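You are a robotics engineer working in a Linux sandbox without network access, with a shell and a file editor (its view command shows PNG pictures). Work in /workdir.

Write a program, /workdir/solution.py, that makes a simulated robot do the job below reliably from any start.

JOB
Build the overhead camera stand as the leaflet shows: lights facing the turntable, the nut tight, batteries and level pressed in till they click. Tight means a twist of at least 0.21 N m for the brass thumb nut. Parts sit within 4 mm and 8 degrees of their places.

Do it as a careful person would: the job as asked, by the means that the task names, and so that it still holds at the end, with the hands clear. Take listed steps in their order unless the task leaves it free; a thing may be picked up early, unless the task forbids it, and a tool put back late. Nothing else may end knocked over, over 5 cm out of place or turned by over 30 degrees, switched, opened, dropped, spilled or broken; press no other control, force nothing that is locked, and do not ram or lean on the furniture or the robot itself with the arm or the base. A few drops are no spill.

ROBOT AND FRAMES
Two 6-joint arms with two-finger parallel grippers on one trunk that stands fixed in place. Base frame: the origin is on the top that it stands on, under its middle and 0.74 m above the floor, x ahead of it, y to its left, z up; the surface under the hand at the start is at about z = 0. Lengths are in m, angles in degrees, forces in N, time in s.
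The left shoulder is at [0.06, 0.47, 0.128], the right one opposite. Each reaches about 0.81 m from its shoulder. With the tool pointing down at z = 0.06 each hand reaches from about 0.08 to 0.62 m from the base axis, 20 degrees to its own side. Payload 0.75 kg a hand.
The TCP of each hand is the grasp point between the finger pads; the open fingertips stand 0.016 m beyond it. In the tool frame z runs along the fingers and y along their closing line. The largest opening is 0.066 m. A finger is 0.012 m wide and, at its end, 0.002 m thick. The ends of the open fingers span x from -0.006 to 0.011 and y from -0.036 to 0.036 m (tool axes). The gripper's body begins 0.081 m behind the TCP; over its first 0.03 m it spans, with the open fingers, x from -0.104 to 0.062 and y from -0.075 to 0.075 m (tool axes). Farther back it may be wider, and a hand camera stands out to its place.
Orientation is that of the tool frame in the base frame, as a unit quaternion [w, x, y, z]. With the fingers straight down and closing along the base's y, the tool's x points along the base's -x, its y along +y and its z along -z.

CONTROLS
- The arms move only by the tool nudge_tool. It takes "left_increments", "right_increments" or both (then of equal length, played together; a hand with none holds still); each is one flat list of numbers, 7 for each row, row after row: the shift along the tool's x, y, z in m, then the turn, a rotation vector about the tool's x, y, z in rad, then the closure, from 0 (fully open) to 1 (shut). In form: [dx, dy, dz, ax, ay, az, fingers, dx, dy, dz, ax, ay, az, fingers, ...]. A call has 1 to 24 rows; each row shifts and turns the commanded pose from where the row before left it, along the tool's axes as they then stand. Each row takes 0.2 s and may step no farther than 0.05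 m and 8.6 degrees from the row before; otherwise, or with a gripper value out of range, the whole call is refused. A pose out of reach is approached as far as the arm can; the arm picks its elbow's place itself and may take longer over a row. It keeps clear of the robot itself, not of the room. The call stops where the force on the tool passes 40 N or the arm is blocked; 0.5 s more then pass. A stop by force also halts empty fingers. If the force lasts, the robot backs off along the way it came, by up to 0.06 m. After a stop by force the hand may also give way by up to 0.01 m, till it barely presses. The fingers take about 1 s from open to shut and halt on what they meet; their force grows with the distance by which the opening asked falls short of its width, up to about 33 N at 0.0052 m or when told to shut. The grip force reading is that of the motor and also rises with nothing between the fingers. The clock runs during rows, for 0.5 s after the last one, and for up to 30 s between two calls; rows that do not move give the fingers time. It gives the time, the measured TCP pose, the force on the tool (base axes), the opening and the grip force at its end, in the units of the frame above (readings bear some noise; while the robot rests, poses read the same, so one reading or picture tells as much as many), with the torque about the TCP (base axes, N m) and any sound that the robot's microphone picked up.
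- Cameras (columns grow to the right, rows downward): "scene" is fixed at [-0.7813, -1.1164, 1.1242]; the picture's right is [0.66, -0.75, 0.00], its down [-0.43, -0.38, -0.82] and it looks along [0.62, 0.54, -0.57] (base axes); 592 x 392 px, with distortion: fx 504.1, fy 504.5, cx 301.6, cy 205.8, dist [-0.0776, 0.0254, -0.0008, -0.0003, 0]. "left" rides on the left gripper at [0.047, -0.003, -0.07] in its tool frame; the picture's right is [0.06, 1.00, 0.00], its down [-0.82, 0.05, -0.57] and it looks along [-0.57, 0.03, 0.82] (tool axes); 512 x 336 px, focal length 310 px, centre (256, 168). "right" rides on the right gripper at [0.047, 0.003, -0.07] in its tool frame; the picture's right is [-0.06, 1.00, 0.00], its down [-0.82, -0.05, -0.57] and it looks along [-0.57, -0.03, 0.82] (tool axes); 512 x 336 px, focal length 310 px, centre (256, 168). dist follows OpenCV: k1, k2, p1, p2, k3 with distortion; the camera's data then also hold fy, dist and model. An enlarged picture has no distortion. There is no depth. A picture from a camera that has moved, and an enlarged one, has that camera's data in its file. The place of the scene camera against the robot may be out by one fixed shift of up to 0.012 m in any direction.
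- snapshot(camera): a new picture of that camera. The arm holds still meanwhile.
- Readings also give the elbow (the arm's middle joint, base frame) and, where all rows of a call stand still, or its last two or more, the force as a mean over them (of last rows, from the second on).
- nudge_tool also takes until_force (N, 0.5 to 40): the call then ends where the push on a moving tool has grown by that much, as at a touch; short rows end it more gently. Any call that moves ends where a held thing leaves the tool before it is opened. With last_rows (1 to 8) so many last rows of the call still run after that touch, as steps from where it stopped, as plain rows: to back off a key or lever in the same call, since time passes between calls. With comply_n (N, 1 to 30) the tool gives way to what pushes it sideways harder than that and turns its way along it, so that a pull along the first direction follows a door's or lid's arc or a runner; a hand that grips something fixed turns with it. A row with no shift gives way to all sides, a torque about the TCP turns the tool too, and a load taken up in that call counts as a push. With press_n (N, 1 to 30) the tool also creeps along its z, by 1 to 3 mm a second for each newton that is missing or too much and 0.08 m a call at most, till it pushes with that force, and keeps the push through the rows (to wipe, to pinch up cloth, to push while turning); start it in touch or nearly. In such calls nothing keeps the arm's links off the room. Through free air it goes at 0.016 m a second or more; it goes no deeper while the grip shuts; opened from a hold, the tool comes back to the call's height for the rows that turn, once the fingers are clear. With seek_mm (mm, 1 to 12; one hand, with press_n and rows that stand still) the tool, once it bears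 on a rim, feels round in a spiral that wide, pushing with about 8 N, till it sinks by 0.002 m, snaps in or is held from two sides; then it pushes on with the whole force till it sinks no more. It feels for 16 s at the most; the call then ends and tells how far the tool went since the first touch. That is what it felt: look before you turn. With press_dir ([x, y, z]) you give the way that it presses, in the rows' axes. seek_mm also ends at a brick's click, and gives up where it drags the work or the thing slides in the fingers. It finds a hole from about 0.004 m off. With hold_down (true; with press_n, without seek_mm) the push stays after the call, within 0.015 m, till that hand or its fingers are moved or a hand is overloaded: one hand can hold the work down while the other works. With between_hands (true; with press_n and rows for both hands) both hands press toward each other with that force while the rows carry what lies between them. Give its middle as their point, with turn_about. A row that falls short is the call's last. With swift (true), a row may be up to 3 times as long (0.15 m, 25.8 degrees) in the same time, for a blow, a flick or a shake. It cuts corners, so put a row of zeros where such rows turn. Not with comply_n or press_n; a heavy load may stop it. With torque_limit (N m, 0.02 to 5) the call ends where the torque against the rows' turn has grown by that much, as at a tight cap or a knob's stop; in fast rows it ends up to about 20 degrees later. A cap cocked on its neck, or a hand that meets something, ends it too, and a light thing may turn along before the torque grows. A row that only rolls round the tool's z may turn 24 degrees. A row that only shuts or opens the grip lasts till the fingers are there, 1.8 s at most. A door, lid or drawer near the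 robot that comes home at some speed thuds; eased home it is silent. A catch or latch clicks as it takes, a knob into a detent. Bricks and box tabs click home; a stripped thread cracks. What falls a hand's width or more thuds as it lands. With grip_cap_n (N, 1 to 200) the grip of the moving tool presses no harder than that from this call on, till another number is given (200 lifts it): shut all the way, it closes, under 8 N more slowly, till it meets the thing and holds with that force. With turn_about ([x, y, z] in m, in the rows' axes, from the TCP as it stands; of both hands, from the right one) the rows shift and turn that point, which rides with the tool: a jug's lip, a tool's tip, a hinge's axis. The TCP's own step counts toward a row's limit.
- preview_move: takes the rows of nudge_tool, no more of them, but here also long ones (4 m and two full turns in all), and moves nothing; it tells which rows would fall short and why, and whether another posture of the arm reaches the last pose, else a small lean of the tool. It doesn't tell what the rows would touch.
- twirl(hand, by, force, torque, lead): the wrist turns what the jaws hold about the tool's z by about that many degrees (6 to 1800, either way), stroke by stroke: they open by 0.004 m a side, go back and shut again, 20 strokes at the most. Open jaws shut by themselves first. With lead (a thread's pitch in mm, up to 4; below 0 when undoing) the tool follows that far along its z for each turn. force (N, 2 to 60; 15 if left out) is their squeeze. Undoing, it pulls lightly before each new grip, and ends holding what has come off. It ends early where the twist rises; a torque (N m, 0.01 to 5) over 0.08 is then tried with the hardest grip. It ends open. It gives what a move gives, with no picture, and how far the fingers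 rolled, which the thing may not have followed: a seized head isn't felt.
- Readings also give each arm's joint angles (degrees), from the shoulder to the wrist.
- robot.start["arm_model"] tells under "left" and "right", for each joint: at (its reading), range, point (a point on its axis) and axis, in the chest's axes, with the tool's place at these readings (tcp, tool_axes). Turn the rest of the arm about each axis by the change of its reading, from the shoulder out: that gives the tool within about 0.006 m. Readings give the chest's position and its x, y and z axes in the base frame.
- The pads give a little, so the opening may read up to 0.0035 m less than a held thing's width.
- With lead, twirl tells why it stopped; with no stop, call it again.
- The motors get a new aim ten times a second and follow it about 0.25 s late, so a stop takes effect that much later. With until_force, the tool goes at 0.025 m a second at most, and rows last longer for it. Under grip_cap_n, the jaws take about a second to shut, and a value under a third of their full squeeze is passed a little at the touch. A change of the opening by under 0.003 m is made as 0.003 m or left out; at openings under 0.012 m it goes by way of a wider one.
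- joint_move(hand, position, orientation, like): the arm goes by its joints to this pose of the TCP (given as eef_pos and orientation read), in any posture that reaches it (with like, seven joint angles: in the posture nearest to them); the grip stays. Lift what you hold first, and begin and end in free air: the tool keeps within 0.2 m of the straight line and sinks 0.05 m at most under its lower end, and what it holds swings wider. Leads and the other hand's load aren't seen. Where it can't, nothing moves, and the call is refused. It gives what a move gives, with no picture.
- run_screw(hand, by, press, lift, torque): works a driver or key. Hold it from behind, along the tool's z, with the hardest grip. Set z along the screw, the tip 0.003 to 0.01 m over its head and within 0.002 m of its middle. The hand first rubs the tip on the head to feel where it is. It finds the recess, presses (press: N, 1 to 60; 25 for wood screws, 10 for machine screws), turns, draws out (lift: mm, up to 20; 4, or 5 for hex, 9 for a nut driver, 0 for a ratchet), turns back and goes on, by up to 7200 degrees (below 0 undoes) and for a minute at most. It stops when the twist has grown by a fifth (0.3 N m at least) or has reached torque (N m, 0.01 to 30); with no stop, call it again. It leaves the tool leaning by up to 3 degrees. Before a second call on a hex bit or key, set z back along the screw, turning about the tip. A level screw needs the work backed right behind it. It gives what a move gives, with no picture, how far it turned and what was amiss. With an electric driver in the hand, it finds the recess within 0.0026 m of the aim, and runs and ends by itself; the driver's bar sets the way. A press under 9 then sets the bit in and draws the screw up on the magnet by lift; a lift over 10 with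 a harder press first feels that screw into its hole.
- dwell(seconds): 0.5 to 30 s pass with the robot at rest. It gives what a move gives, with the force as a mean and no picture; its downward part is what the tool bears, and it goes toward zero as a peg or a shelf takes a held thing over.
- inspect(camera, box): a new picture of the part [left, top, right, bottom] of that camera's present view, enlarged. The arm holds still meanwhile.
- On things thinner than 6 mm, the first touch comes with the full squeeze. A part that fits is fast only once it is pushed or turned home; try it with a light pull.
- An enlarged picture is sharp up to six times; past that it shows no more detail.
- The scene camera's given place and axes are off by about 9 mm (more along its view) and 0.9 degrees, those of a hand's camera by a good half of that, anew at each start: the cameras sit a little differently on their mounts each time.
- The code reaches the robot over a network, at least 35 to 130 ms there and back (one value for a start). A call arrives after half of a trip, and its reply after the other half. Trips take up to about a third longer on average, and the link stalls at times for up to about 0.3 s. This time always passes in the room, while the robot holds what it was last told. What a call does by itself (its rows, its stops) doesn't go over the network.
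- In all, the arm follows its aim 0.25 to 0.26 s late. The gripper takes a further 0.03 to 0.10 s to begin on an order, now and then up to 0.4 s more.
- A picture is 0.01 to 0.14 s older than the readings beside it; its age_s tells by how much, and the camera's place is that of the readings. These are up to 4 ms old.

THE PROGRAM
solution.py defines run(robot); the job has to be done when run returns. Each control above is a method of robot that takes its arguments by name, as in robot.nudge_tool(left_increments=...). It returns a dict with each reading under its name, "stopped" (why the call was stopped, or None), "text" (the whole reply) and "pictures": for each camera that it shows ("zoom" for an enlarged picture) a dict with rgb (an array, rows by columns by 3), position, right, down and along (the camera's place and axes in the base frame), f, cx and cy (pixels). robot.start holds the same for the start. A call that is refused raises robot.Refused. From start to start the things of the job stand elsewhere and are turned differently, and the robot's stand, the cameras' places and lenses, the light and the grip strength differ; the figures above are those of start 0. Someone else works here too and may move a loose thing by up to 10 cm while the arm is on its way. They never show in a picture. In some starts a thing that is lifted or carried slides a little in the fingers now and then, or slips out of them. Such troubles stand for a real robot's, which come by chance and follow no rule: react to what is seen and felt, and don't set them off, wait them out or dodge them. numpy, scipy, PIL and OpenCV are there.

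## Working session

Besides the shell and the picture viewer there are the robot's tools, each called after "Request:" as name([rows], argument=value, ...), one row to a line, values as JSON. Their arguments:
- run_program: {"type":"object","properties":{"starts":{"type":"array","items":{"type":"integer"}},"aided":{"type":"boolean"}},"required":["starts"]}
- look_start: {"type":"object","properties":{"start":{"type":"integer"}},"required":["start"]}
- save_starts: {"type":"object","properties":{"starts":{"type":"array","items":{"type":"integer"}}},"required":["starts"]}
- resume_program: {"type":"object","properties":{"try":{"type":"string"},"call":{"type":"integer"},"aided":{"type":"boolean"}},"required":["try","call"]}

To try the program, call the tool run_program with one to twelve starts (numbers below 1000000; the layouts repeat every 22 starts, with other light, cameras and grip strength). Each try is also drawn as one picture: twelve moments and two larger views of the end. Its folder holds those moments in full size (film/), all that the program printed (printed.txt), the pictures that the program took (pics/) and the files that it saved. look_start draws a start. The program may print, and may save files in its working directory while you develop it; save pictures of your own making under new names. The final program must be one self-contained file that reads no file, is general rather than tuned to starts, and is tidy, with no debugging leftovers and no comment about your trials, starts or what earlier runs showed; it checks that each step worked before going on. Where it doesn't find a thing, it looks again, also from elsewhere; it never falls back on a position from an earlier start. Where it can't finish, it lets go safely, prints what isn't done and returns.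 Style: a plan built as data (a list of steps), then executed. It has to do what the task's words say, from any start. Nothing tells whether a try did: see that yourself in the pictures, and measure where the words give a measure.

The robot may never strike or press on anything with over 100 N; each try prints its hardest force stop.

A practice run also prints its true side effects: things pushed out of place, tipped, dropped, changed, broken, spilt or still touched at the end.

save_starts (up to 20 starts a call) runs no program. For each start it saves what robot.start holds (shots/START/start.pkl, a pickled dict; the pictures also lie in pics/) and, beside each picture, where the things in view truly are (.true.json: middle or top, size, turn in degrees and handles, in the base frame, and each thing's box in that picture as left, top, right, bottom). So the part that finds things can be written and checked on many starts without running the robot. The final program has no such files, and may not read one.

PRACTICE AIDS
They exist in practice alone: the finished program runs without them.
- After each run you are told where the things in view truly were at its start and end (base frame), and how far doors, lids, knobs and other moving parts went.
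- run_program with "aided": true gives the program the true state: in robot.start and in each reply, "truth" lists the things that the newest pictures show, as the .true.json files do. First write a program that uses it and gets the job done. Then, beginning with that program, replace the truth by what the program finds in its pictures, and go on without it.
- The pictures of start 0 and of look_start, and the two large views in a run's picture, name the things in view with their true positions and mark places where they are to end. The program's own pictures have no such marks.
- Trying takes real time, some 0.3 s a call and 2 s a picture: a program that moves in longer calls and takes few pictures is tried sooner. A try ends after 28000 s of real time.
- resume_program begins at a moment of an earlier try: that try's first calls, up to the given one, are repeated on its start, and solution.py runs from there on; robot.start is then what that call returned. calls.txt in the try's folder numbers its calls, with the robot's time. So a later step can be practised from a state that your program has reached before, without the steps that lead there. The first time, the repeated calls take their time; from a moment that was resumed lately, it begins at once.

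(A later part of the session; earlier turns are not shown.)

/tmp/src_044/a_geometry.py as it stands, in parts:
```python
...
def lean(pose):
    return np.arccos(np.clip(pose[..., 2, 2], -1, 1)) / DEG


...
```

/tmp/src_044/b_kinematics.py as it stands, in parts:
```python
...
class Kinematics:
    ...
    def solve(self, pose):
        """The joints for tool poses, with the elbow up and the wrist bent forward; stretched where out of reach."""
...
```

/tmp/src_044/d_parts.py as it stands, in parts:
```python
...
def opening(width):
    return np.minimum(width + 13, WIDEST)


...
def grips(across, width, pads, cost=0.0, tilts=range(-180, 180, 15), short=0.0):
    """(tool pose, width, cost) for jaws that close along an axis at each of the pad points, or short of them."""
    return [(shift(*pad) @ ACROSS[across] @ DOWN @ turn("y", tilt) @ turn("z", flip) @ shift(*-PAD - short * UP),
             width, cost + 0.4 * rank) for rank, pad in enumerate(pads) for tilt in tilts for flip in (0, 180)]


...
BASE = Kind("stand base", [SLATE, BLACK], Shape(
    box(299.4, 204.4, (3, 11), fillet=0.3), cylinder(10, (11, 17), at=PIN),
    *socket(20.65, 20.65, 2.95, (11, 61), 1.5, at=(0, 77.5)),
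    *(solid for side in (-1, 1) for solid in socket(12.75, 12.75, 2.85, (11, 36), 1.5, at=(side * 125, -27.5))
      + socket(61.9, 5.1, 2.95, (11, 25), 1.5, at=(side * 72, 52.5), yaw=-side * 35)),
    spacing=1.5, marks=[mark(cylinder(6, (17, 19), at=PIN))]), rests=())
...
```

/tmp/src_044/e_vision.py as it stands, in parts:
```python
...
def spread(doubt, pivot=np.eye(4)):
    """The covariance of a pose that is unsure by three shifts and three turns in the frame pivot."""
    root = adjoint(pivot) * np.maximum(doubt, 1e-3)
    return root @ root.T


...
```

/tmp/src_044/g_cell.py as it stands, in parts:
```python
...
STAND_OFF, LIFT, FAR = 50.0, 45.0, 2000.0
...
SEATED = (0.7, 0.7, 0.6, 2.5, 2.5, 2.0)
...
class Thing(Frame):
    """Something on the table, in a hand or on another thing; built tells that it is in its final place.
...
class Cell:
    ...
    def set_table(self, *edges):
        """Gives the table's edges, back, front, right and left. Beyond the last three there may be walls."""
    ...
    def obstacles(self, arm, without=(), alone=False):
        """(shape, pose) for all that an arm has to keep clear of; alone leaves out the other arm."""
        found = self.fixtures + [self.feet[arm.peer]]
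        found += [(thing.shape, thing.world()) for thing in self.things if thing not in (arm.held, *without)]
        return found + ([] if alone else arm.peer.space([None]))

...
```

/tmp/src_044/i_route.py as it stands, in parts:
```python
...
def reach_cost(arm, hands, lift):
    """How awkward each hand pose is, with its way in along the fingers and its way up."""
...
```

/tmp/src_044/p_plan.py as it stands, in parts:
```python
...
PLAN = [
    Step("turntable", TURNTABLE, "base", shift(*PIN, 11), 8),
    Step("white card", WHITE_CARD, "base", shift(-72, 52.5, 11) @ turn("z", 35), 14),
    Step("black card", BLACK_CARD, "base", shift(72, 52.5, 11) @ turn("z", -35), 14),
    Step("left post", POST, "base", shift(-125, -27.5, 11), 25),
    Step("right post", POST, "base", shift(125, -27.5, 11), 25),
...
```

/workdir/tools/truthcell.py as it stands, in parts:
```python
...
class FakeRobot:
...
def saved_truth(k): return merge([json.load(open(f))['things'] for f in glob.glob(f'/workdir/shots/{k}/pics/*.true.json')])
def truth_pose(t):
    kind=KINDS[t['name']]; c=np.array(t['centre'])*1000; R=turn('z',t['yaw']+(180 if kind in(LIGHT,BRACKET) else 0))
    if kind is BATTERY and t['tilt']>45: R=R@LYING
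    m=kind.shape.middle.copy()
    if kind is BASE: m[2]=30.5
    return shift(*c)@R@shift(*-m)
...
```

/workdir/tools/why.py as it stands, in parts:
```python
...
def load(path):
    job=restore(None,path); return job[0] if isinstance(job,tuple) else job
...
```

```bash
cd /workdir && cat tools/harness.py tools/dev_full.py tools/sub.py; sed -n 1,60p src/m_mend.py; grep -n "def reach_cost" -A14 src/i_route.py; grep -n "def all_round" -A6 src/*.py
```

```text
"""dev harness: logging robot, picture sheets, checkpoints"""
import sys,time,os,gzip,traceback,resource; sys.path.insert(0,'/workdir/tools')
import core
from truthcell import *
LOG=open('log.txt','w')
def log(*a): print(*a,file=LOG,flush=True)
class Spy:
    def __init__(s,robot,calls=0): s.robot=robot; s.start=robot.start; s.n=calls; s.last=robot.start; s.truths=[robot.start.get('truth') or []]; s.t=robot.start['t']
    def __getattr__(s,name):
        f=getattr(s.robot,name)
        if not callable(f) or name=='Refused': return f
        def call(**k):
            r=f(**k); s.n+=1
            if r.get('truth'): s.truths.append(r['truth'])
            if 't' in r and 'left_eef_pos' in r:
                s.last=r; s.t=r['t']
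                extra=[l for l in r['text'].split('\n') if not any(l.startswith(p) for p in('t:','left_','right_','chest'))]
                if r['stopped'] or any(w in r['text'] for w in('sound','short','heard','commanded')): log('   !',s.n,name,r['stopped'],'|'.join(extra)[:400])
            return r
        return call
_see=core.Cell.see; COUNT=[0]; SAVE=[True]
def see(self,pictures,wanted,fresh=()):
    with gzip.open(f'see{COUNT[0]+1:03d}.pkl.gz','wb',1) as f: P(f).dump((self,pictures,wanted,fresh))
    t=time.time(); before={th:th.pose.copy() for th in wanted}; S=_see(self,pictures,wanted,fresh); COUNT[0]+=1
    txt=' '.join('%s %.2f/%d d%s'%(th.name.split()[-1],*support_of(th,S),np.round(step_of(inverse(before[th])@th.pose),1).tolist()) for th in wanted if support_of(th,S)[1]>30)
    log('   see',COUNT[0],'%.1fs'%(time.time()-t),txt,'eyes',[np.round(step_of(inverse(p.eye.parent.expected)@p.eye.parent.pose),1).tolist() for p in pictures])
    if SAVE[0]: sheet([(255*(p.rgb/255.)**.6).astype(np.uint8) for p in pictures]+[overlay(p,S,1) for p in pictures],f'./see{COUNT[0]:03d}.jpg',len(pictures))
    return S
core.Cell.see=see
_settle=core.Arm.settle
def settle(self,start,pose,tip,*a):
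    n=self.robot.n; r=_settle(self,start,pose,tip,*a)
    log('   settle',self.hand,self.robot.n-n,'calls miss',carry(self.frame.pose,tip)-carry(pose,tip),'ang %.2f'%gap_between(self.frame.pose,pose)[1],'bias',self.bias,'fric',self.friction); return r
core.Arm.settle=settle
def traced(cls,name):
    f=getattr(cls,name)
    def g(self,*a):
        r=f(self,*a); R=self.arm.robot.last
        log('  ',name,'call',self.arm.robot.n,'off',self.offset().round(1),'F',R[self.arm.hand+'_wrist_force'],'gap %.1f'%self.arm.gap); return r
    setattr(cls,name,g)
_press=core.Arm.press
def press(self,tip):
    f=self.follow; s=self.frame.pose
    def follow(*a,**k):
        r=f(*a,**k); log('      push',(carry(self.frame.pose,tip)-carry(s,tip)).round(1),self.force,'gap %.1f'%self.gap); return r
    self.follow=follow
    try: r=_press(self,tip)
    finally: del self.follow
    log('   pressed',self.clicks); return r
core.Arm.press=press
for n in 'look line_up wiggle enter lower release'.split(): traced(core.Fitting,n)
_take=core.take
def take(cell,m,th):
    log('  take',th.name,m.arm.hand,'to',m.to,'tilt %.0f'%(180-lean(th.world()@m.grip)),'pad',carry(m.grip,PAD).round(0),'call',cell.robot.n); _take(cell,m,th); log('  took gap',m.arm.gap)
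core.take=take
_ri=core.Arm.run_in
def run_in(self,start,end,*a):
    r=_ri(self,start,end,*a); log('      run',(carry(self.frame.pose,PAD)-carry(end,PAD)).round(1)); return r
core.Arm.run_in=run_in
def checkpoint(spy,name,state):
    with open(f'cp_{name}.pkl','wb') as f: P(f).dump(state)
    log('== checkpoint',name,'call',spy.n,'t',spy.t)
_stroke=core.stroke
def stroke(arm,axis,length,earlier):
    f=arm.follow; rows=[]
    def follow(*a,**k):
        r=f(*a,**k); rows.append('%.2f'%(arm.torque+np.cross((arm.frame.pose-axis)[:3,3]/1000,arm.force))[2]); return r
    arm.follow=follow
    try: r=_stroke(arm,axis,length,earlier)
    finally: del arm.follow
    log('  stroke',arm.hand,length,'tilt %.0f'%(180-lean(arm.frame.pose)),'z %.1f'%axis[2,3],'->',r[0],'peak %.2f'%r[1],'gap %.1f'%arm.gap,' '.join(rows)); return r
core.stroke=stroke

def true_of(cell,th):
    """distance to the nearest true thing of that name in the newest truth"""
    for T in cell.robot.truths[::-1][:3]:
        c=[t for t in T if t['name']==th.name]
        if c:
            t=min(c,key=lambda t:np.linalg.norm(np.array(t['centre'])*1000-th.middle()))
            return 'true %s tilt %s yaw %s'%((np.array(t['centre'])*1000-th.middle()).round(1),t.get('tilt'),t.get('yaw'))
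    return 'no truth'
def true_state(job):
    '''true offsets of built parts from their nominal places on the true base'''
    Ts=job.cell.robot.truths[::-1]; b=next((t for T in Ts for t in T if t['name']=='stand base'),None)
    if not b: return ''
    B=shift(b['centre'][0]*1000,b['centre'][1]*1000,0)@turn('z',b['yaw']); nom={'base':B}; out=[]
    for st in PLAN:
        nom[st.title]=nom[st.on]@st.seat
        if st.title not in job.parts: continue
        c=carry(nom[st.title],st.kind.shape.middle)
        t=next((t for T in Ts[:6] for t in T if t['name']==st.kind.name and np.linalg.norm(np.array(t['centre'])*1000-c)<40),None)
        if t: out.append('%s %s/%d'%(''.join(w[:1] if i==0 and ' ' in st.title else w[:4] for i,w in enumerate(st.title.split())),','.join('%.0f'%v for v in (np.array(t['centre'])*1000-c)@B[:3,:3]),t['tilt']))
    return ' '.join(out)
_co=core.Job.carry_out
def carry_out(self,step):
    checkpoint(self.cell.robot,step.title.replace(' ','_')+'_%d'%self.cell.robot.n,self)
    log('##',step.title,'real %.0f cpu %.0f mem %d'%(time.time()-T0,time.process_time(),resource.getrusage(0).ru_maxrss/1000)); _co(self,step)
    th=self.parts[step.title]; log('  BUILT',step.title,step_of(inverse(th.expected)@th.pose).round(1),true_of(self.cell,th)); log('  TRUE',true_state(self))
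core.Job.carry_out=carry_out
_mend=core.mend
def mend(cell,trouble,suspect):
    log('  TROUBLE',trouble,'<',' '.join(f.name for f in traceback.extract_tb(trouble.__traceback__) if 'harness' not in f.filename))
    checkpoint(cell.robot,'mend_%d'%cell.robot.n,(JOB[0],trouble.thing if isinstance(trouble,Missing) else None)); _mend(cell,trouble,suspect)
core.mend=mend
_ph=core.push_home
def push_home(cell,th,h): log('  push_home',th.name,'height %.1f'%h); _ph(cell,th,h)
core.push_home=push_home
_find=core.find
def find(cell,th,centre,*a):
    log('  find',th.name,np.round(centre),'call',cell.robot.n); _find(cell,th,centre,*a)
    log('  FOUND',th.middle().round(),'lean %.0f'%lean(th.pose),true_of(cell,th),'call',cell.robot.n)
core.find=find
_locate=core.locate; LOC=[0]
def locate(cell,th,ev,spot,rests,need,tumbled=False):
    if tumbled:
        LOC[0]+=1
        with gzip.open(f'loc{LOC[0]:03d}.pkl.gz','wb',1) as f: P(f).dump((cell,th,[e.picture for e in ev],spot,rests,cell.robot.truths[-3:]))
    r=_locate(cell,th,ev,spot,rests,need,tumbled)
    if tumbled:
        pics=[e.picture for e in ev]; S=cell.sightings(pics,cell.family(th)); log('   locate',LOC[0],th.name,spot.round(),r)
        sheet([(255*(p.rgb/255.)**.6).astype(np.uint8) for p in pics]+[overlay(p,S,1) for p in pics],f'./loc{LOC[0]:03d}.jpg',len(pics))
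    return r
core.locate=locate
_ts=core.take_stock
def take_stock(cell,pictures):
    with gzip.open('stock.pkl.gz','wb',1) as f: P(f).dump((cell,pictures))
    log('cal',[a.offsets for a in cell.arms],'table',np.array(cell.table)); _ts(cell,pictures)
    T=merge(cell.robot.truths); cell.robot.truths.append(T); log('stock',' '.join('%s %s'%(t.name.split()[-1],true_of(cell,t).split(' tilt')[0][5:]) for t in cell.things))
core.take_stock=take_stock
T0=time.time(); JOB=[None]
_ji=core.Job.__init__
def init(self,robot): _ji(self,robot); JOB[0]=self
core.Job.__init__=init
def dev_run(robot):
    try: core.run(Spy(robot))
    except Exception: log(traceback.format_exc()); print(traceback.format_exc()[-600:])
    log('END real %.0f cpu %.0f'%(time.time()-T0,time.process_time()))
def dev_resume(robot,path,calls):
    spy=Spy(robot,calls); job=restore(spy,path); missing=None; mending=isinstance(job,tuple)
    if mending: job,missing=job
    JOB[0]=job
    try:
        if mending: _mend(job.cell,Missing(missing) if missing else Trouble('resumed'),None)
        job.work()
    except Exception: log(traceback.format_exc()); print(traceback.format_exc()[-600:])
    job.stand_clear(); print([s.title for s in job.undone()]); log('END')

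DROPS={}   # kind name -> 'lift' | 'way' (dev only: lets the thing fall to practise the recovery)
def fall(arm,why):
    th=arm.held; log('  DEVDROP',th.name,why,th.middle().round(),'call',arm.robot.n)
    arm.set_jaws(min(arm.gap+14,66)); arm.send([arm.aim]*3); JOB[0].cell.lose(th); arm.held=None; raise Trouble('dev drop')
def due(): 
    u=JOB[0].undone(); return u[0].title if u else None
_take2=core.take
def take2(cell,m,th):
    _take2(cell,m,th)
    if DROPS.get(due())=='lift': del DROPS[due()]; fall(m.arm,'lift')
core.take=take2
_ta=core.Cell.travel_alone
def travel_alone(self,arm,goal,way=None):
    if arm.held and isinstance(DROPS.get(due()),float):
        way=self.way(arm,goal) if way is None else way
        if way is not None:
            share=DROPS.pop(due()); pts=np.vstack([arm.joints(),way]); s=np.r_[0,np.cumsum(np.abs(np.diff(pts,axis=0)).max(1))]; at=share*s[-1]
            arm.move([*pts[1:][s[1:]<at],np.array([np.interp(at,s,c) for c in pts.T])]); fall(arm,'way')
    return _ta(self,arm,goal,way)
core.Cell.travel_alone=travel_alone
_work=core.Job.work
def work_on(self):
    """dev: skips a step that fails, with all that depends on it"""
    for _ in range(5):
        try: return _work(self)
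        except Exception as e:
            log('  FAILURE',traceback.format_exc()[-700:] if not isinstance(e,Failure) else e); print('FAILURE',str(e)[:100])
            if not self.undone(): return
            gone={self.undone()[0].title}
            for s in core.PLAN:
                if s.on in gone or (s.title in('camera','level') and 'arm' in gone): gone.add(s.title)
            core.PLAN=[s for s in core.PLAN if s.title not in gone]; log('  SKIP',gone)
            self.cell.lost.clear(); self.cell.forget_setbacks(); self.stand_clear(); self.cell.lost.clear()
core.Job.work=work_on

_shove=core.shove
def shove(cell,route):
    th=route.thing; a=th.middle(); n=cell.robot.n; _shove(cell,route); log('  SHOVE',th.name,a.round(),'->',np.round(cell.lost.get(th,a)),'calls',n,cell.robot.n)
core.shove=shove
_retrace=core.retrace
def retrace(cell,th): log('  retrace',th.name); _retrace(cell,th)
core.retrace=retrace
import os; os.environ['OMP_NUM_THREADS']=os.environ['OPENBLAS_NUM_THREADS']='1'
import sys; sys.path.insert(0,'/workdir/tools')
from harness import dev_run as run
def sub(path, *pairs):
    path='/workdir/'+path; s=open(path).read()
    for a,b in pairs:
        assert s.count(a)==1,(path,a,s.count(a))
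        s=s.replace(a,b)
    open(path,'w').write(s)
# ---------------------------------------------------------------- mending what went wrong

SLID_IN_HAND = (7, 0.5, 7, 1.5, 18, 1.5)
RUN_UP = 12.0
PUSHING_TILTS = np.array([*turn("y", [0, 20, -20, 40, -40, 55, -55]), *turn("x", [22, -22])])
PUSHING = all_round(DOWN @ PUSHING_TILTS, 30) @ shift(*-TIP)


def withdraw(cell, arm):
    """Takes a hand out of a tight place, upward or along its fingers, whichever leaves more room."""
    arm.strain = np.zeros(6)
    if not arm.held and arm.closure == 1:
        arm.set_jaws(arm.gap + 12)
    obstacles, share, paths = cell.obstacles(arm) + cell.ghosts(), np.linspace(0, 1, 8), []
    for up, back in ((55, 0), (0, 50), (35, 35)):
        path = arm.joints_for(shift(z=up * share) @ arm.goal_pose() @ shift(z=-back * share))
        leeway = np.minimum.accumulate(arm.leeway(path))
        paths.append(path[leeway > min(leeway[0], 0) - 1])
    rooms = [cell.room(arm, path, arm.gap, obstacles, arm.held) for path in paths]
    if rooms[0][0] < 15:
        arm.move(paths[np.argmax([np.sum(room + 5) for room in rooms])])


def lay_aside(cell, arm):
    """Lets go of the held thing, turned as it is, just over the nearest free place on the table."""
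    thing, hand, (x0, x1, y0, y1) = arm.held, arm.frame.pose, cell.table
    points = np.vstack([carry(hand, np.vstack([LOWEST_POINTS, TIP])), carry(thing.world(), thing.kind.cloud.points)])
    places = grid(np.arange(x0 + 80, x1 - 80, 25), np.arange(y0 + 80, y1 - 80, 25), [6 - points[:, 2].min()])
    moves = places - [*thing.middle()[:2], 0]
    hands = shift(*moves[np.argsort(np.linalg.norm(moves, axis=1))].T) @ hand
    hands = hands[np.isfinite(reach_cost(arm, shift(z=10) @ hands, LIFT))]
    hands = hands[cell.room(arm, arm.kinematics.solve(hands), arm.gap + 14, cell.obstacles(arm)[1:], thing, 25) > 24]
    if len(hands):
        cell.travel(arm, arm.kinematics.solve(shift(z=LIFT) @ hands[0]))
        arm.follow(arm.line(arm.goal_pose(), hands[0], 5), until_force=TOUCH)
    thing.rested = thing.world()
    cell.lose(thing)
    let_go(arm, arm.gap + 14)


def pushers(cell, thing, others, way, length):
    """(cost, arm, hand's first pose) for the best way of each arm to push a thing that far with its shut fingers."""
    points = carry(thing.world(), thing.shape.edges.point) - thing.middle()
    behind = np.min(points @ way, where=np.abs(points @ np.cross(way, UP)) < 7, initial=0) - RUN_UP
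    hands = shift(*thing.middle() + behind * way - 2 * UP) @ PUSHING
    room = room_between(hand_clouds(hands, 0), [(thing.shape, thing.world())], np.full(len(hands), 3.0))
    hands = hands[room > 1]
    stroke = np.linspace(0, length + RUN_UP, 4)[:, None] * way
    course = shift(*np.vstack([stroke, [LIFT / 2 * UP, LIFT * UP, stroke[-1] + LIFT * UP]]).T)[:, None] @ hands
    for arm in cell.arms:
        costs = reach_cost(arm, course[[0, 3]], LIFT).max(0) + cell.aversion(hands)
        for poses in course:
            fine = np.isfinite(costs)
            room = cell.room(arm, arm.kinematics.solve(poses[fine]), 0, others, enough=8)
            costs[fine] += np.where(room > 0.5, (8 - room) / 16, np.inf)
        if np.isfinite(costs).any():
            yield costs.min(), arm, hands[np.argmin(costs)]


def shoves(cell, route):
18:def reach_cost(arm, hands, lift):
19-    """How awkward each hand pose is, with its way in along the fingers and its way up."""
20-    cost = np.full(hands.shape[:-2], np.inf)
21-    fine = (hands[..., 2, 2] < 0.15) & ((hands[..., 2, :3] @ LOWEST_POINTS.T).min(-1) + hands[..., 2, 3] > 8)
22-    hands = hands[fine]
23-    joints = arm.kinematics.solve(np.array([hands, hands @ shift(z=-STAND_OFF), shift(z=lift) @ hands]))
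24-    leeway = np.where(np.ptp(joints, axis=0).max(-1) < 60, arm.leeway(joints).min(0), 0)
25-    stretch = np.maximum(np.linalg.norm(hands[:, :2, 3] - arm.kinematics.shoulder[:2], axis=1) - 500, 0)
26-    awkward = ((180 - lean(hands)) / 45) ** 2 + (joints[0, :, 3] / 70) ** 2 + (stretch / 130) ** 2
27-    cost[fine] = np.where(leeway > 3, awkward + 12 / np.maximum(leeway, 1), np.inf)
28-    return cost
29-
30-
31-class Stations:
32-    """Poses of a thing, with the cost of holding it there for each pose, arm, twin and grip."""
src/h_find.py:196:def all_round(rests, step):
src/h_find.py-197-    return np.array([turn("z", yaw) @ rest for rest in rests for yaw in range(0, 360, step)]).reshape(-1, 4, 4)
src/h_find.py-198-
src/h_find.py-199-
src/h_find.py-200-def standing(kind):
src/h_find.py-201-    """First guesses at how a thing stands when it is laid out: batteries lie flat, the leaflet faces the robot."""
src/h_find.py-202-    if kind is LEAFLET:
```

```bash
cd /workdir && for d in runs/0{33,35,36,38,39,41,42,43}_start*; do f=$d/log.txt; [ -f $f ] || continue; l=$(grep "TRUE" $f | tail -1 | grep -o "colu.*"); [ -n "$l" ] && echo "$(basename $d) $l"; done; df -h /workdir | tail -1; du -sh runs; ls runs/035_start110/cp_* ; grep -n "^def \|^class " src/e_vision.py src/a_geometry.py
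```

```text
033_start88 colu -0,-1,0/1 arm 1,-2,-14/20 nut -0,-4,8/11 came 1,-2,-32/20 leve -0,-5,-12/20
033_start89 colu 0,-2,0/1 arm -0,-3,-2/1 nut 1,-3,-0/1 came -0,-3,-2/1 leve 0,-3,-2/1
033_start90 colu 0,-1,0/1 arm 1,-2,-2/1 nut 1,-3,-0/1 came 1,-3,-2/1 leve 1,-3,-2/1
033_start91 colu -0,-1,0/1 arm -1,-2,-2/1 nut -1,-2,-0/1 came -3,-2,-2/1 leve -1,-3,-2/1
033_start92 colu -0,-0,0/1 arm -1,-2,-2/1 nut -0,-2,-0/1 came -2,-2,-2/1 leve -1,-2,-2/1
033_start93 colu 1,-1,0/1 arm 1,-2,-2/1 nut 2,-3,-0/1 came -0,-3,-2/1 leve 2,-2,-2/1
033_start94 colu 1,-2,0/1 arm 1,-2,-2/1 nut 2,-4,-0/1 came 1,-4,-2/1 leve 2,-2,-2/1
033_start96 colu -1,-0,0/1 arm -3,-2,-2/1 nut -3,-2,-0/1 came -4,-2,-2/1 leve -3,-2,-2/1
033_start98 colu 1,-1,0/1 arm 1,-2,-2/1 nut 1,-3,-0/1 came 1,-2,-2/1 leve 1,-2,-2/1
033_start99 colu 0,-2,0/1 arm 0,-2,-12/16 nut 0,-4,6/1 came 0,-4,-26/16 leve 0,-6,-10/16
035_start110 colu -0,-1,0/1 arm 1,-3,-2/1 nut -0,-2,-0/1 came 1,-3,-2/1 leve 1,-3,-2/1
035_start111 colu 0,-2,0/1 arm -0,-3,-2/1 nut -0,-3,-0/1 came -1,-2,-2/1 leve -1,-2,-2/1
035_start112 colu 0,-1,0/1 arm -1,-3,-2/1 nut -1,-3,-0/1 came -1,-4,-2/1 leve 0,-2,-2/1
035_start113 colu 1,-2,0/1 arm 1,-2,-2/1 nut 1,-3,-0/1 came 1,-3,-2/1 leve 1,-3,-2/1
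035_start114 colu -1,-0,0/1 arm -1,-2,-2/1 nut -1,-2,-0/1 came -2,-1,-2/1 leve -1,-2,-2/1
035_start115 colu 1,-1,0/1 arm 0,-2,-2/1 nut 1,-3,-0/1 came -0,-3,-2/1 leve 1,-2,-2/1
035_start116 colu 1,-2,0/1 arm 1,-2,-2/1 nut 2,-4,-0/1 came -1,-4,-2/1 leve 1,-4,-2/1
035_start117 colu -1,-1,0/1 arm -3,-2,-2/1 nut -2,-3,-0/1 came -5,-3,-2/1 leve -4,-3,-2/1
035_start119 colu -1,-1,0/1 arm -1,-2,-2/1 nut -0,-3,-0/1 came -2,-2,-2/1 leve -1,-2,-2/1
035_start121 colu -1,-2,0/1 arm -2,-2,-2/1 nut -1,-4,-0/1 came -3,-4,-2/1 leve -2,-4,-2/1
039_start15 colu 0,-1,0/1 arm 0,-2,-2/1 nut 0,-3,-0/1 came -1,-2,-2/1 leve -0,-2,-2/1
039_start16 colu 2,-1,0/1 arm 2,-2,-2/1 nut 2,-3,-0/1 came 1,-3,-2/1 leve 2,-3,-2/1
039_start19 colu 0,-0,0/1 arm 0,-2,-2/1 nut 0,-2,-0/1 came -1,-2,-2/1 leve 0,-3,-2/1
039_start21 colu 1,-1,0/1 arm 2,-2,-2/1 nut 2,-3,-0/1 came 2,-2,-2/1 leve 2,-2,-2/1
/dev/vda        252G   20G   62G  25% /
18G	runs
runs/035_start110/cp_arm_746.pkl
runs/035_start110/cp_black_card_166.pkl
runs/035_start110/cp_camera_1240.pkl
runs/035_start110/cp_column_695.pkl
runs/035_start110/cp_left_battery_510.pkl
runs/035_start110/cp_left_diffuser_413.pkl
runs/035_start110/cp_left_light_304.pkl
runs/035_start110/cp_left_post_207.pkl
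runs/035_start110/cp_level_1288.pkl
runs/035_start110/cp_nut_832.pkl
runs/035_start110/cp_right_battery_596.pkl
runs/035_start110/cp_right_diffuser_458.pkl
runs/035_start110/cp_right_light_349.pkl
runs/035_start110/cp_right_post_249.pkl
runs/035_start110/cp_turntable_71.pkl
runs/035_start110/cp_white_card_115.pkl
src/e_vision.py:7:def told_camera(data):
src/e_vision.py:14:class Picture:
src/e_vision.py:55:def spread(doubt, pivot=np.eye(4)):
src/e_vision.py:61:class Frame:
src/e_vision.py:85:class Sighting:
src/e_vision.py:187:def search(frame, sightings, tries=400):
src/e_vision.py:211:def doubted_frames(sightings):
src/e_vision.py:216:def refine(sightings, radii=(5, 4, 3, 2.5, 2, 2)):
src/e_vision.py:244:def fit(sightings, orders):
src/e_vision.py:263:def support_of(frame, sightings):
src/e_vision.py:270:def belied(frame, sightings, least):
src/a_geometry.py:20:def unit(v):
src/a_geometry.py:24:def grid(*axes):
src/a_geometry.py:29:def shift(x=0.0, y=0.0, z=0.0):
src/a_geometry.py:35:def turn(axis, degrees):
src/a_geometry.py:45:def motion(step):
src/a_geometry.py:53:def step_of(pose):
src/a_geometry.py:58:def inverse(pose):
src/a_geometry.py:65:def carry(pose, points):
src/a_geometry.py:70:def gap_between(a, b):
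src/a_geometry.py:76:def heading(pose):
src/a_geometry.py:80:def lean(pose):
src/a_geometry.py:84:def adjoint(pose):
```

```bash
cd /workdir && sed -n 55,84p src/e_vision.py; sed -n 187,272p src/e_vision.py; cat tools/truthcell.py | head -60; sed -n 105,153p src/m_mend.py
```

```text
def spread(doubt, pivot=np.eye(4)):
    """The covariance of a pose that is unsure by three shifts and three turns in the frame pivot."""
    root = adjoint(pivot) * np.maximum(doubt, 1e-3)
    return root @ root.T


class Frame:
    """A pose on a parent frame. With a doubt (a covariance in its own axes), pictures may correct it."""

    def __init__(self, pose, doubt=None, parent=None):
        self.anchor(pose, doubt, parent)

    def anchor(self, pose, doubt=None, parent=None):
        self.pose = self.expected = pose
        self.doubt = self.cov = doubt
        self.parent = parent

    def outer(self):
        return self.parent.world() if self.parent else np.eye(4)

    def world(self):
        return self.outer() @ self.pose

    def lineage(self):
        return [self] + (self.parent.lineage() if self.parent else [])


Trace = namedtuple("Trace", "point pixel normal length weight line outline swell index")


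def search(frame, sightings, tries=400):
    """Moves one frame, within its doubt, to where the pictures' edges agree best with the shapes."""
    rng = np.random.default_rng(0)
    mine = [s for s in sightings if s.fitted and s.sense(frame) and len(s.find_trace(sightings).point) > 3]
    if not mine:
        return
    root = np.linalg.cholesky(frame.doubt)
    sway = max(np.sqrt(np.average(np.sum((s.slopes(frame) @ root) ** 2, 1), weights=s.trace.weight)) for s in mine)
    length = sum(s.trace.weight.sum() for s in mine)
    home = np.linalg.solve(root, step_of(inverse(frame.expected) @ frame.pose))
    guesses, width = np.vstack([home, 1.3 * rng.standard_normal((3 * tries, 6))]), 0.6
    while True:
        blur, poses = max(1.2, 0.5 * width * sway), frame.expected @ motion(guesses @ root.T)
        score = sum(s.likeness(frame, poses, blur) for s in mine) - 0.003 * length * np.sum(guesses ** 2, 1)
        order = np.argsort(-score)
        if width * sway < 1.0:
            frame.pose = poses[order[0]]
            return
        elite, width = guesses[order[:tries // 14]], 0.6 * width
        parents = elite[rng.integers(len(elite), size=(3, tries))]
        mixed = parents[0] + rng.uniform(0, 0.7, (tries, 1)) * (parents[1] - parents[2])
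        guesses = np.vstack([elite, mixed + 0.6 * width * rng.standard_normal((tries, 6))])


def doubted_frames(sightings):
    return list(dict.fromkeys(frame for s in sightings if s.fitted
                              for frame in s.frame.lineage() + s.picture.eye.lineage() if frame.doubt is not None))


def refine(sightings, radii=(5, 4, 3, 2.5, 2, 2)):
    """Adjusts all doubted frames together so that the shapes' edges lie on the pictures' edges."""
    fitted, frames = [s for s in sightings if s.fitted], doubted_frames(sightings)
    place = {frame: slice(6 * i, 6 * i + 6) for i, frame in enumerate(frames)}
    for round_, radius in enumerate(radii):
        normal, pull = np.zeros((6 * len(place),) * 2), np.zeros(6 * len(place))
        for frame, at in place.items():
            normal[at, at] = np.linalg.inv(frame.doubt)
            pull[at] = normal[at, at] @ step_of(inverse(frame.pose) @ frame.expected)
        for s in fitted:
            if round_ in (0, len(radii) // 2):
                s.find_trace(sightings)
            s.seen, s.support = s.trace.weight.sum(), 0.0
            if len(s.trace.point) < 4:
                continue
            offset, clear = s.match(radius)
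            s.support = np.average(clear / (1 + (offset / 1.2) ** 4), weights=s.trace.weight)
            weight, slope = s.weights(offset, clear, 0.6 * radius), np.zeros((len(offset), len(pull)))
            for frame in filter(s.sense, place):
                slope[:, place[frame]] = s.slopes(frame)
            swell = weight * s.trace.swell / np.sqrt(weight @ s.trace.swell ** 2 + SWELL ** -2)
            weighted = slope.T * weight - np.outer(swell @ slope, swell)
            normal, pull = normal + weighted @ slope, pull + weighted @ offset
        cov = np.linalg.inv(normal)
        for frame, at in place.items():
            frame.pose, frame.cov = frame.pose @ motion((cov @ pull)[at]), cov[at, at]


def fit(sightings, orders):
    """Searches frames in each of the orders, refines each outcome and keeps the one that the pictures bear out best."""
    frames, outcomes = doubted_frames(sightings), []
    start = [frame.pose for frame in frames]
    for order in orders:
        for frame, pose in zip(frames, start):
            frame.pose = pose
        for frame, some in order:
            search(frame, some)
        refine(sightings, (5, 4, 3, 2.5, 2, 2) if order else (10, 8, 6, 5, 4, 3, 2.5, 2))
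        steps = [step_of(inverse(frame.expected) @ frame.pose) for frame in frames]
        surprise = sum(step @ np.linalg.solve(frame.doubt, step) for frame, step in zip(frames, steps))
        score = sum((s.support - 0.3) * s.seen for s in sightings) - 3 * surprise
        outcomes.append((score, [frame.pose for frame in frames]))
    for frame, pose in zip(frames, max(outcomes, key=lambda outcome: outcome[0])[1]):
        frame.pose = pose
    refine(sightings, (2, 2))


def support_of(frame, sightings):
    """The share of a frame's traced edge that the pictures bear out, and that edge's length in pixels."""
    mine = [s for s in sightings if s.frame is frame and s.fitted]
    seen = sum(s.seen for s in mine)
    return sum(s.support * s.seen for s in mine) / max(seen, 1), seen


def belied(frame, sightings, least):
    support, seen = support_of(frame, sightings)
    return support < least and seen > 60
"""dev: build a Cell from truth lists"""
import sys; sys.path.insert(0,'/workdir/tools')
from core import *
KINDS={k.name:k for k in list(globals().values()) if isinstance(k,Kind)}
class FakeRobot:
    def __init__(s,start): s.start=start
def merge(lists):
    T=[]
    for L in lists:
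        for t in L:
            if not any(u['name']==t['name'] and np.linalg.norm(np.subtract(u['centre'],t['centre']))<.01 for u in T): T.append(t)
    return T
def saved_truth(k): return merge([json.load(open(f))['things'] for f in glob.glob(f'/workdir/shots/{k}/pics/*.true.json')])
def truth_pose(t):
    kind=KINDS[t['name']]; c=np.array(t['centre'])*1000; R=turn('z',t['yaw']+(180 if kind in(LIGHT,BRACKET) else 0))
    if kind is BATTERY and t['tilt']>45: R=R@LYING
    m=kind.shape.middle.copy()
    if kind is BASE: m[2]=30.5
    return shift(*c)@R@shift(*-m)
def fill(cell,T):
    by=lambda n:[t for t in T if t['name']==n]
    def add(kind,pose,parent=None):
        th=Thing(kind,pose)
        if parent: th.anchor(pose,spread((1,1,.3,1.5,1.5,2)),parent)
        else: th.lie_at(pose)
        cell.things.append(th); return th
    for t in T:
        k=KINDS.get(t['name'])
        if k in(BASE,TURNTABLE,LIGHT,BATTERY,BRACKET,NUT,CAMERA,LEVEL):
            P=truth_pose(t); P[2,3]=k.resting(np.block([[P[:3,:3],np.zeros((3,1))],[np.zeros(3),1]]))[2,3] if k is not BASE else 0
            th=add(k,P)
            if k is BASE: cell.base=th
    p=[np.array(t['centre'][:2])*1000 for t in by('light post')]; d=p[1]-p[0]
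    block=add(BLOCK,shift(*(p[0]+p[1])/2)@turn('z',np.degrees(np.arctan2(d[1],d[0]))))
    for k,x in((POST,-55),(COLUMN,0),(POST,55)): add(k,shift(x,0,6),block)
    b=by('black bounce card')[0]; c=np.array(b['centre'][:2])*1000; d=c-np.array(by('daylight diffuser')[0]['centre'][:2])*1000
    R=turn('z',b['yaw']); R=R if R[:2,1]@d>0 else R@turn('z',180)
    rack=add(RACK,shift(*c)@R@shift(y=-66))
    for k,y in((DIFFUSER,-66),(DIFFUSER,-22),(WHITE_CARD,22),(BLACK_CARD,66)): add(k,shift(0,y,6),rack)

Picture.__getstate__=lambda s:{k:v for k,v in s.__dict__.items() if k not in('smooth','distances')}
Picture.arm=None; Thing.rested=NOWHERE
SHAPES={'S'+k.name:k.shape for k in KINDS.values()}; SHAPES.update({'K'+k.name:k for k in KINDS.values()})
SHAPES.update(HAND=HAND,LOWER=LOWER_ARM,TOP=TOP_ARM,FOOT=FOOT,MAST=MAST,F1=FINGERS[1],F2=FINGERS[-1]); IDS={id(v):k for k,v in SHAPES.items()}
class P(pickle.Pickler):
    def persistent_id(s,o): return 'robot' if type(o).__name__ in('Spy','FakeRobot') else IDS.get(id(o))
def restore(spy,path):
    class U(pickle.Unpickler):
        def persistent_load(s,i): return spy if i=='robot' else SHAPES[i]
    import gzip
    return U((gzip.open if path.endswith('.gz') else open)(path,'rb')).load()

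_restore=restore
def restore(spy,path):
    o=_restore(spy,path); c=o[0] if isinstance(o,tuple) else o; c=getattr(c,'cell',c)
    if not hasattr(c,'suspects'): c.suspects=[]
    return o
Arm.trail=[PARKED]
Arm.shyness=0
    arm = cell.holder(thing)
    if arm:
        pad = inverse(thing.pose) @ shift(*PAD)
        thing.anchor(thing.pose, spread(SLID_IN_HAND, pad), arm.frame)
        try:
            examine(cell, thing)
            thing.anchor(thing.pose, spread(IN_HAND, inverse(thing.pose) @ shift(*PAD)), arm.frame)
        except Missing:
            lay_aside(cell, arm)
        return
    try:
        for each in thing.lineage()[::-1]:
            examine(cell, each)
    except Missing as missing:
        cell.lose(missing.thing)


def account_for(cell):
    """Finds the lost things, and looks again at those that may have been knocked."""
    cleared = {thing for thing in cell.things if thing.kind is LEAFLET or cell.holder(thing)}
    while cell.lost or cell.suspects:
        thing = next(iter(cell.lost or cell.suspects))
        if thing in cell.lost:
            find(cell, thing, cell.lost[thing], 110)
            del cell.lost[thing]
        elif cell.suspects.pop(0) not in cleared:
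            retrace(cell, thing)
        cleared.add(thing)


def mend(cell, trouble, stubborn):
    """Frees the hands after a trouble and finds out where everything is. A stubborn thing is measured afresh."""
    for arm in cell.arms:
        if arm.held:
            check_grip(cell, arm)
    for arm in cell.arms:
        withdraw(cell, arm)
    if isinstance(trouble, Missing) and trouble.thing not in cell.lost:
        retrace(cell, trouble.thing)
    if isinstance(trouble, Stuck):
        stubborn = trouble.route.thing
        if not cell.holder(stubborn):
            shove(cell, trouble.route)
    fresh = stubborn in cell.lost
    account_for(cell)
    if stubborn and cell.holder(stubborn):
        lay_aside(cell, cell.holder(stubborn))
    elif stubborn and not fresh:
        cell.lose(stubborn)
```

```bash
cd /workdir && cat > /tmp/sq1.py <<'E'
import os; os.environ['OMP_NUM_THREADS']='1'
import sys; sys.path.insert(0,'/workdir/tools')
from truthcell import *
import glob,json
def world(k):
    start=pickle.load(open(f'/workdir/shots/{k}/start.pkl','rb'))
    cell=Cell(FakeRobot(start)); cell.set_table(-150,650,-700,700)
    T=saved_truth(k); b=[t for t in T if t['name']=='stand base'][0]
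    P=truth_pose(b); P[2,3]=0
    cell.base=Thing(BASE,P); cell.things=[cell.base]; parts={'base':cell.base}
    for s in PLAN:
        parts[s.title]=Thing(s.kind,s.seat,spread(SEATED),parts[s.on]); cell.things.append(parts[s.title])
    return cell,parts,b
if __name__=='__main__':
  for k in list(range(20))+[20,21]:
    if not os.path.exists(f'/workdir/shots/{k}/start.pkl'): continue
    cell,parts,b=world(k); th=parts['arm']; out=[]
    for y in (68,64,32):
        G=np.array([g for g,_,_ in grips("x",30,[(0,y,6)],tilts=range(-60,61,10),short=2)])
        best=(np.inf,)
        for arm in cell.arms:
            hands=th.world()@G
            room=cell.room(arm,arm.kinematics.solve(hands),opening(30),cell.obstacles(arm,alone=True),enough=10)
            room=np.minimum(room,cell.room(arm,arm.kinematics.solve(hands),30,cell.obstacles(arm,[th],alone=True),enough=10))
            c=reach_cost(arm,hands,LIFT)+np.where(room>1,-room/10,np.inf); i=np.argmin(c)
            if c[i]<best[0]: best=(round(c[i],1),arm.hand,round(room[i],1),round(180-lean(hands[i])))
        out.append(best)
    print(k,b['centre'][:2],b['yaw'],out)
E
python3 /tmp/sq1.py
```

```text
0 [0.309, -0.063] -88.0 [(np.float64(0.7), 'right', np.float64(4.7), 0), (np.float64(0.5), 'right', np.float64(6.4), 0), (np.float64(0.2), 'right', np.float64(6.4), 20)]
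1 [0.249, -0.118] -158.0 [(np.float64(0.0), 'right', np.float64(6.4), 10), (np.float64(0.0), 'right', np.float64(6.4), 10), (np.float64(0.0), 'right', np.float64(6.4), 10)]
2 [0.272, -0.015] -92.0 [(np.float64(2.0), 'right', np.float64(4.7), 0), (np.float64(1.0), 'right', np.float64(1.6), 10), (np.float64(0.5), 'right', np.float64(6.4), 20)]
3 [0.258, -0.057] 19.0 [(np.float64(0.5), 'left', np.float64(6.4), 20), (np.float64(0.4), 'right', np.float64(6.4), 0), (np.float64(0.1), 'left', np.float64(6.2), 20)]
4 [0.318, 0.18] -90.0 [(np.float64(0.3), 'left', np.float64(4.7), 0), (np.float64(0.1), 'left', np.float64(6.4), 0), (np.float64(0.0), 'left', np.float64(6.4), 10)]
5 [0.333, 0.038] 87.0 [(np.float64(0.3), 'left', np.float64(6.4), 20), (np.float64(0.3), 'left', np.float64(6.4), 20), (np.float64(0.2), 'left', np.float64(6.4), 10)]
6 [0.312, -0.019] -90.0 [(inf,), (np.float64(1.7), 'right', np.float64(1.6), 10), (np.float64(0.8), 'right', np.float64(6.4), 20)]
7 [0.339, 0.047] -77.0 [(inf,), (np.float64(1.2), 'left', np.float64(1.6), 10), (np.float64(0.6), 'left', np.float64(6.4), 20)]
8 [0.301, 0.082] -90.0 [(np.float64(0.5), 'left', np.float64(4.7), 0), (np.float64(0.3), 'left', np.float64(6.4), 0), (np.float64(0.2), 'left', np.float64(6.4), 10)]
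9 [0.303, -0.025] -84.0 [(inf,), (np.float64(1.0), 'right', np.float64(1.6), 10), (np.float64(0.5), 'right', np.float64(6.4), 20)]
10 [0.351, -0.029] -94.0 [(inf,), (inf,), (np.float64(1.5), 'right', np.float64(6.4), 20)]
11 [0.267, 0.03] -90.0 [(np.float64(0.8), 'left', np.float64(4.7), 0), (np.float64(0.6), 'left', np.float64(6.4), 0), (np.float64(0.3), 'left', np.float64(6.4), 20)]
12 [0.308, -0.018] -93.0 [(inf,), (np.float64(1.7), 'right', np.float64(1.6), 10), (np.float64(0.8), 'right', np.float64(6.4), 20)]
13 [0.386, -0.095] -88.0 [(np.float64(1.7), 'right', np.float64(4.7), 0), (np.float64(0.8), 'right', np.float64(1.6), 10), (np.float64(0.3), 'right', np.float64(6.4), 20)]
14 [0.302, -0.01] -93.0 [(inf,), (np.float64(2.4), 'right', np.float64(1.6), 10), (np.float64(1.0), 'right', np.float64(6.4), 20)]
15 [0.267, 0.122] 4.0 [(np.float64(-0.0), 'left', np.float64(6.4), 10), (np.float64(-0.0), 'left', np.float64(6.4), 10), (np.float64(-0.0), 'left', np.float64(6.4), 10)]
16 [0.281, 0.116] -94.0 [(np.float64(0.4), 'left', np.float64(4.7), 0), (np.float64(0.2), 'left', np.float64(6.4), 0), (np.float64(0.1), 'left', np.float64(6.4), 10)]
17 [0.317, 0.08] -90.0 [(np.float64(0.6), 'left', np.float64(4.7), 0), (np.float64(0.4), 'left', np.float64(6.4), 0), (np.float64(0.2), 'left', np.float64(6.4), 10)]
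18 [0.303, -0.113] -86.0 [(np.float64(0.4), 'right', np.float64(4.7), 0), (np.float64(0.2), 'right', np.float64(6.4), 0), (np.float64(0.1), 'right', np.float64(6.4), 10)]
19 [0.321, -0.117] 91.0 [(np.float64(0.1), 'right', np.float64(6.4), 10), (np.float64(0.1), 'right', np.float64(6.4), 10), (np.float64(0.1), 'right', np.float64(6.4), 10)]
```

Request:
save_starts(starts=[20,21])

```text
shots/20: start.pkl, pics/000_scene.true.json, pics/000_right.true.json, pics/000_left.true.json
shots/21: start.pkl, pics/000_scene.true.json, pics/000_right.true.json, pics/000_left.true.json
```

```bash
cd /workdir && sed -n 41,103p src/m_mend.py; grep -n "def room_between" -B2 -A22 src/c_shapes.py; grep -n "def skin" -A12 src/c_shapes.py; cat tools/build.py | head -40
```

```text
def pushers(cell, thing, others, way, length):
    """(cost, arm, hand's first pose) for the best way of each arm to push a thing that far with its shut fingers."""
    points = carry(thing.world(), thing.shape.edges.point) - thing.middle()
    behind = np.min(points @ way, where=np.abs(points @ np.cross(way, UP)) < 7, initial=0) - RUN_UP
    hands = shift(*thing.middle() + behind * way - 2 * UP) @ PUSHING
    room = room_between(hand_clouds(hands, 0), [(thing.shape, thing.world())], np.full(len(hands), 3.0))
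    hands = hands[room > 1]
    stroke = np.linspace(0, length + RUN_UP, 4)[:, None] * way
    course = shift(*np.vstack([stroke, [LIFT / 2 * UP, LIFT * UP, stroke[-1] + LIFT * UP]]).T)[:, None] @ hands
    for arm in cell.arms:
        costs = reach_cost(arm, course[[0, 3]], LIFT).max(0) + cell.aversion(hands)
        for poses in course:
            fine = np.isfinite(costs)
            room = cell.room(arm, arm.kinematics.solve(poses[fine]), 0, others, enough=8)
            costs[fine] += np.where(room > 0.5, (8 - room) / 16, np.inf)
        if np.isfinite(costs).any():
            yield costs.min(), arm, hands[np.argmin(costs)]


def shoves(cell, route):
    """(cost, arm, hand's first pose, way, length) for open pushes; cheap ones leave the thing easy to take."""
    thing, lengths = route.thing, np.arange(0, 121, 10)
    others = [(each.shape, each.world()) for each in cell.things if each not in cell.family(thing)]
    others += cell.fixtures[1:] + list(cell.feet.values())
    longest = thing.world()[:2, np.argmax(thing.shape.high - thing.shape.low)]
    for way in turn("z", np.arctan2(*longest[::-1]) / DEG + np.arange(0, 360, 15))[:, :3, 0]:
        poses = shift(*(lengths[:, None] * way).T) @ thing.world()
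        room = room_between([(thing.kind.cloud, shift(z=4) @ poses)], others, np.full(len(poses), 9.0))
        free = (np.minimum.accumulate(room) > min(room[0], 0) - 3) & in_the_open(cell, carry(poses, thing.shape.middle))
        for length, pose in zip(lengths[3::3][free[3::3]], poses[3::3][free[3::3]]):
            there = Stations(route, pose[None], LIFT)
            there.check(0)
            left = min(there.cost.min(), 12) - min(np.isfinite(there.cost).sum() / len(thing.twins), 8) / 4
            for cost, arm, hand in pushers(cell, thing, others, way, length):
                yield cost + left + abs(length - 60) / 100, arm, hand, way, length


def shove(cell, route):
    """Pushes a thing that no hand can take out of its tight spot, with the shut fingers."""
    choices, thing = list(shoves(cell, route)), route.thing
    if choices:
        _, arm, hand, way, length = min(choices, key=lambda choice: choice[0])
        cell.shunned.append(hand)
        cell.travel(arm, arm.kinematics.solve(shift(z=LIFT) @ hand))
        arm.set_jaws(0)
        arm.settle(shift(z=LIFT) @ hand, shift(z=LIFT - 20) @ hand, TIP, 1.2)
        arm.run_in(shift(z=LIFT) @ hand, hand)
        thing.lie_at(shift(*length * way) @ thing.world())
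        cell.lose(thing)
        arm.move(arm.line(hand, shift(*(length + RUN_UP - 3) * way) @ hand, 5), until_force=TOUCH)
        arm.glide(shift(*LIFT * UP - 6 * way) @ arm.goal_pose())


def check_grip(cell, arm):
    """Finds out whether a hand still holds its thing."""
    arm.send([arm.aim] * 3)
    arm.held_gap = arm.gap
    if arm.gap < 1:
        cell.lose(arm.held)
        arm.held = None


def retrace(cell, thing):
254-
255-
256:def room_between(movers, obstacles, room):
257-    """Lowers room to the clearances between (cloud, poses) and (shape, pose or poses); below zero they collide."""
258-    middles = np.stack([carry(poses, cloud.middle) for cloud, poses in movers], 1)
259-    reaches = np.array([cloud.reach for cloud, _ in movers])
260-    for shape, pose in obstacles:
261-        back = inverse(pose)
262-        beyond = shape.box_distance(carry(back, middles)) - reaches
263-        for k in np.flatnonzero(np.any(beyond < room[:, None], 0)):
264-            (cloud, poses), near = movers[k], (beyond[:, k] < room) & (room > -5)
265-            if near.any():
266-                points = carry((back[near] if back.ndim > 2 else back) @ poses[near], cloud.points)
267-                gaps = shape.box_distance(points)
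268-                close = gaps < room[near, None] + cloud.pad
269-                if close.any():
270-                    gaps[close] = np.maximum(gaps[close], shape.distance(points[close]))
271-                    room[near] = np.minimum(room[near], gaps.min(1) - cloud.pad)
272-    return room
247:def skin(solid, spacing, pad):
248-    """A cloud over the faces of a four-sided solid."""
249-    corners = np.array([solid.low, solid.high])[:, [0, 1, 3, 2]].reshape(2, 2, 2, 3)
250-    lengths = [np.linalg.norm(np.diff(corners, axis=k), axis=-1).max() for k in range(3)]
251-    share = grid(*(np.linspace(0, 1, int(length / spacing) + 2) for length in lengths))
252-    share = share[np.any(share % 1 == 0, 1)]
253-    return Cloud(np.einsum("in,jn,kn,ijkc->nc", *([1 - s, s] for s in share.T), corners), pad)
254-
255-
256-def room_between(movers, obstacles, room):
257-    """Lowers room to the clearances between (cloud, poses) and (shape, pose or poses); below zero they collide."""
258-    middles = np.stack([carry(poses, cloud.middle) for cloud, poses in movers], 1)
259-    reaches = np.array([cloud.reach for cloud, _ in movers])
"""concatenate src/*.py into solution.py"""
import glob
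head=open('/workdir/src/head.txt').read()
open('/workdir/solution.py','w').write(head+'\n\n'.join(open(f).read() for f in sorted(glob.glob('/workdir/src/[a-z]_*.py'))))
```

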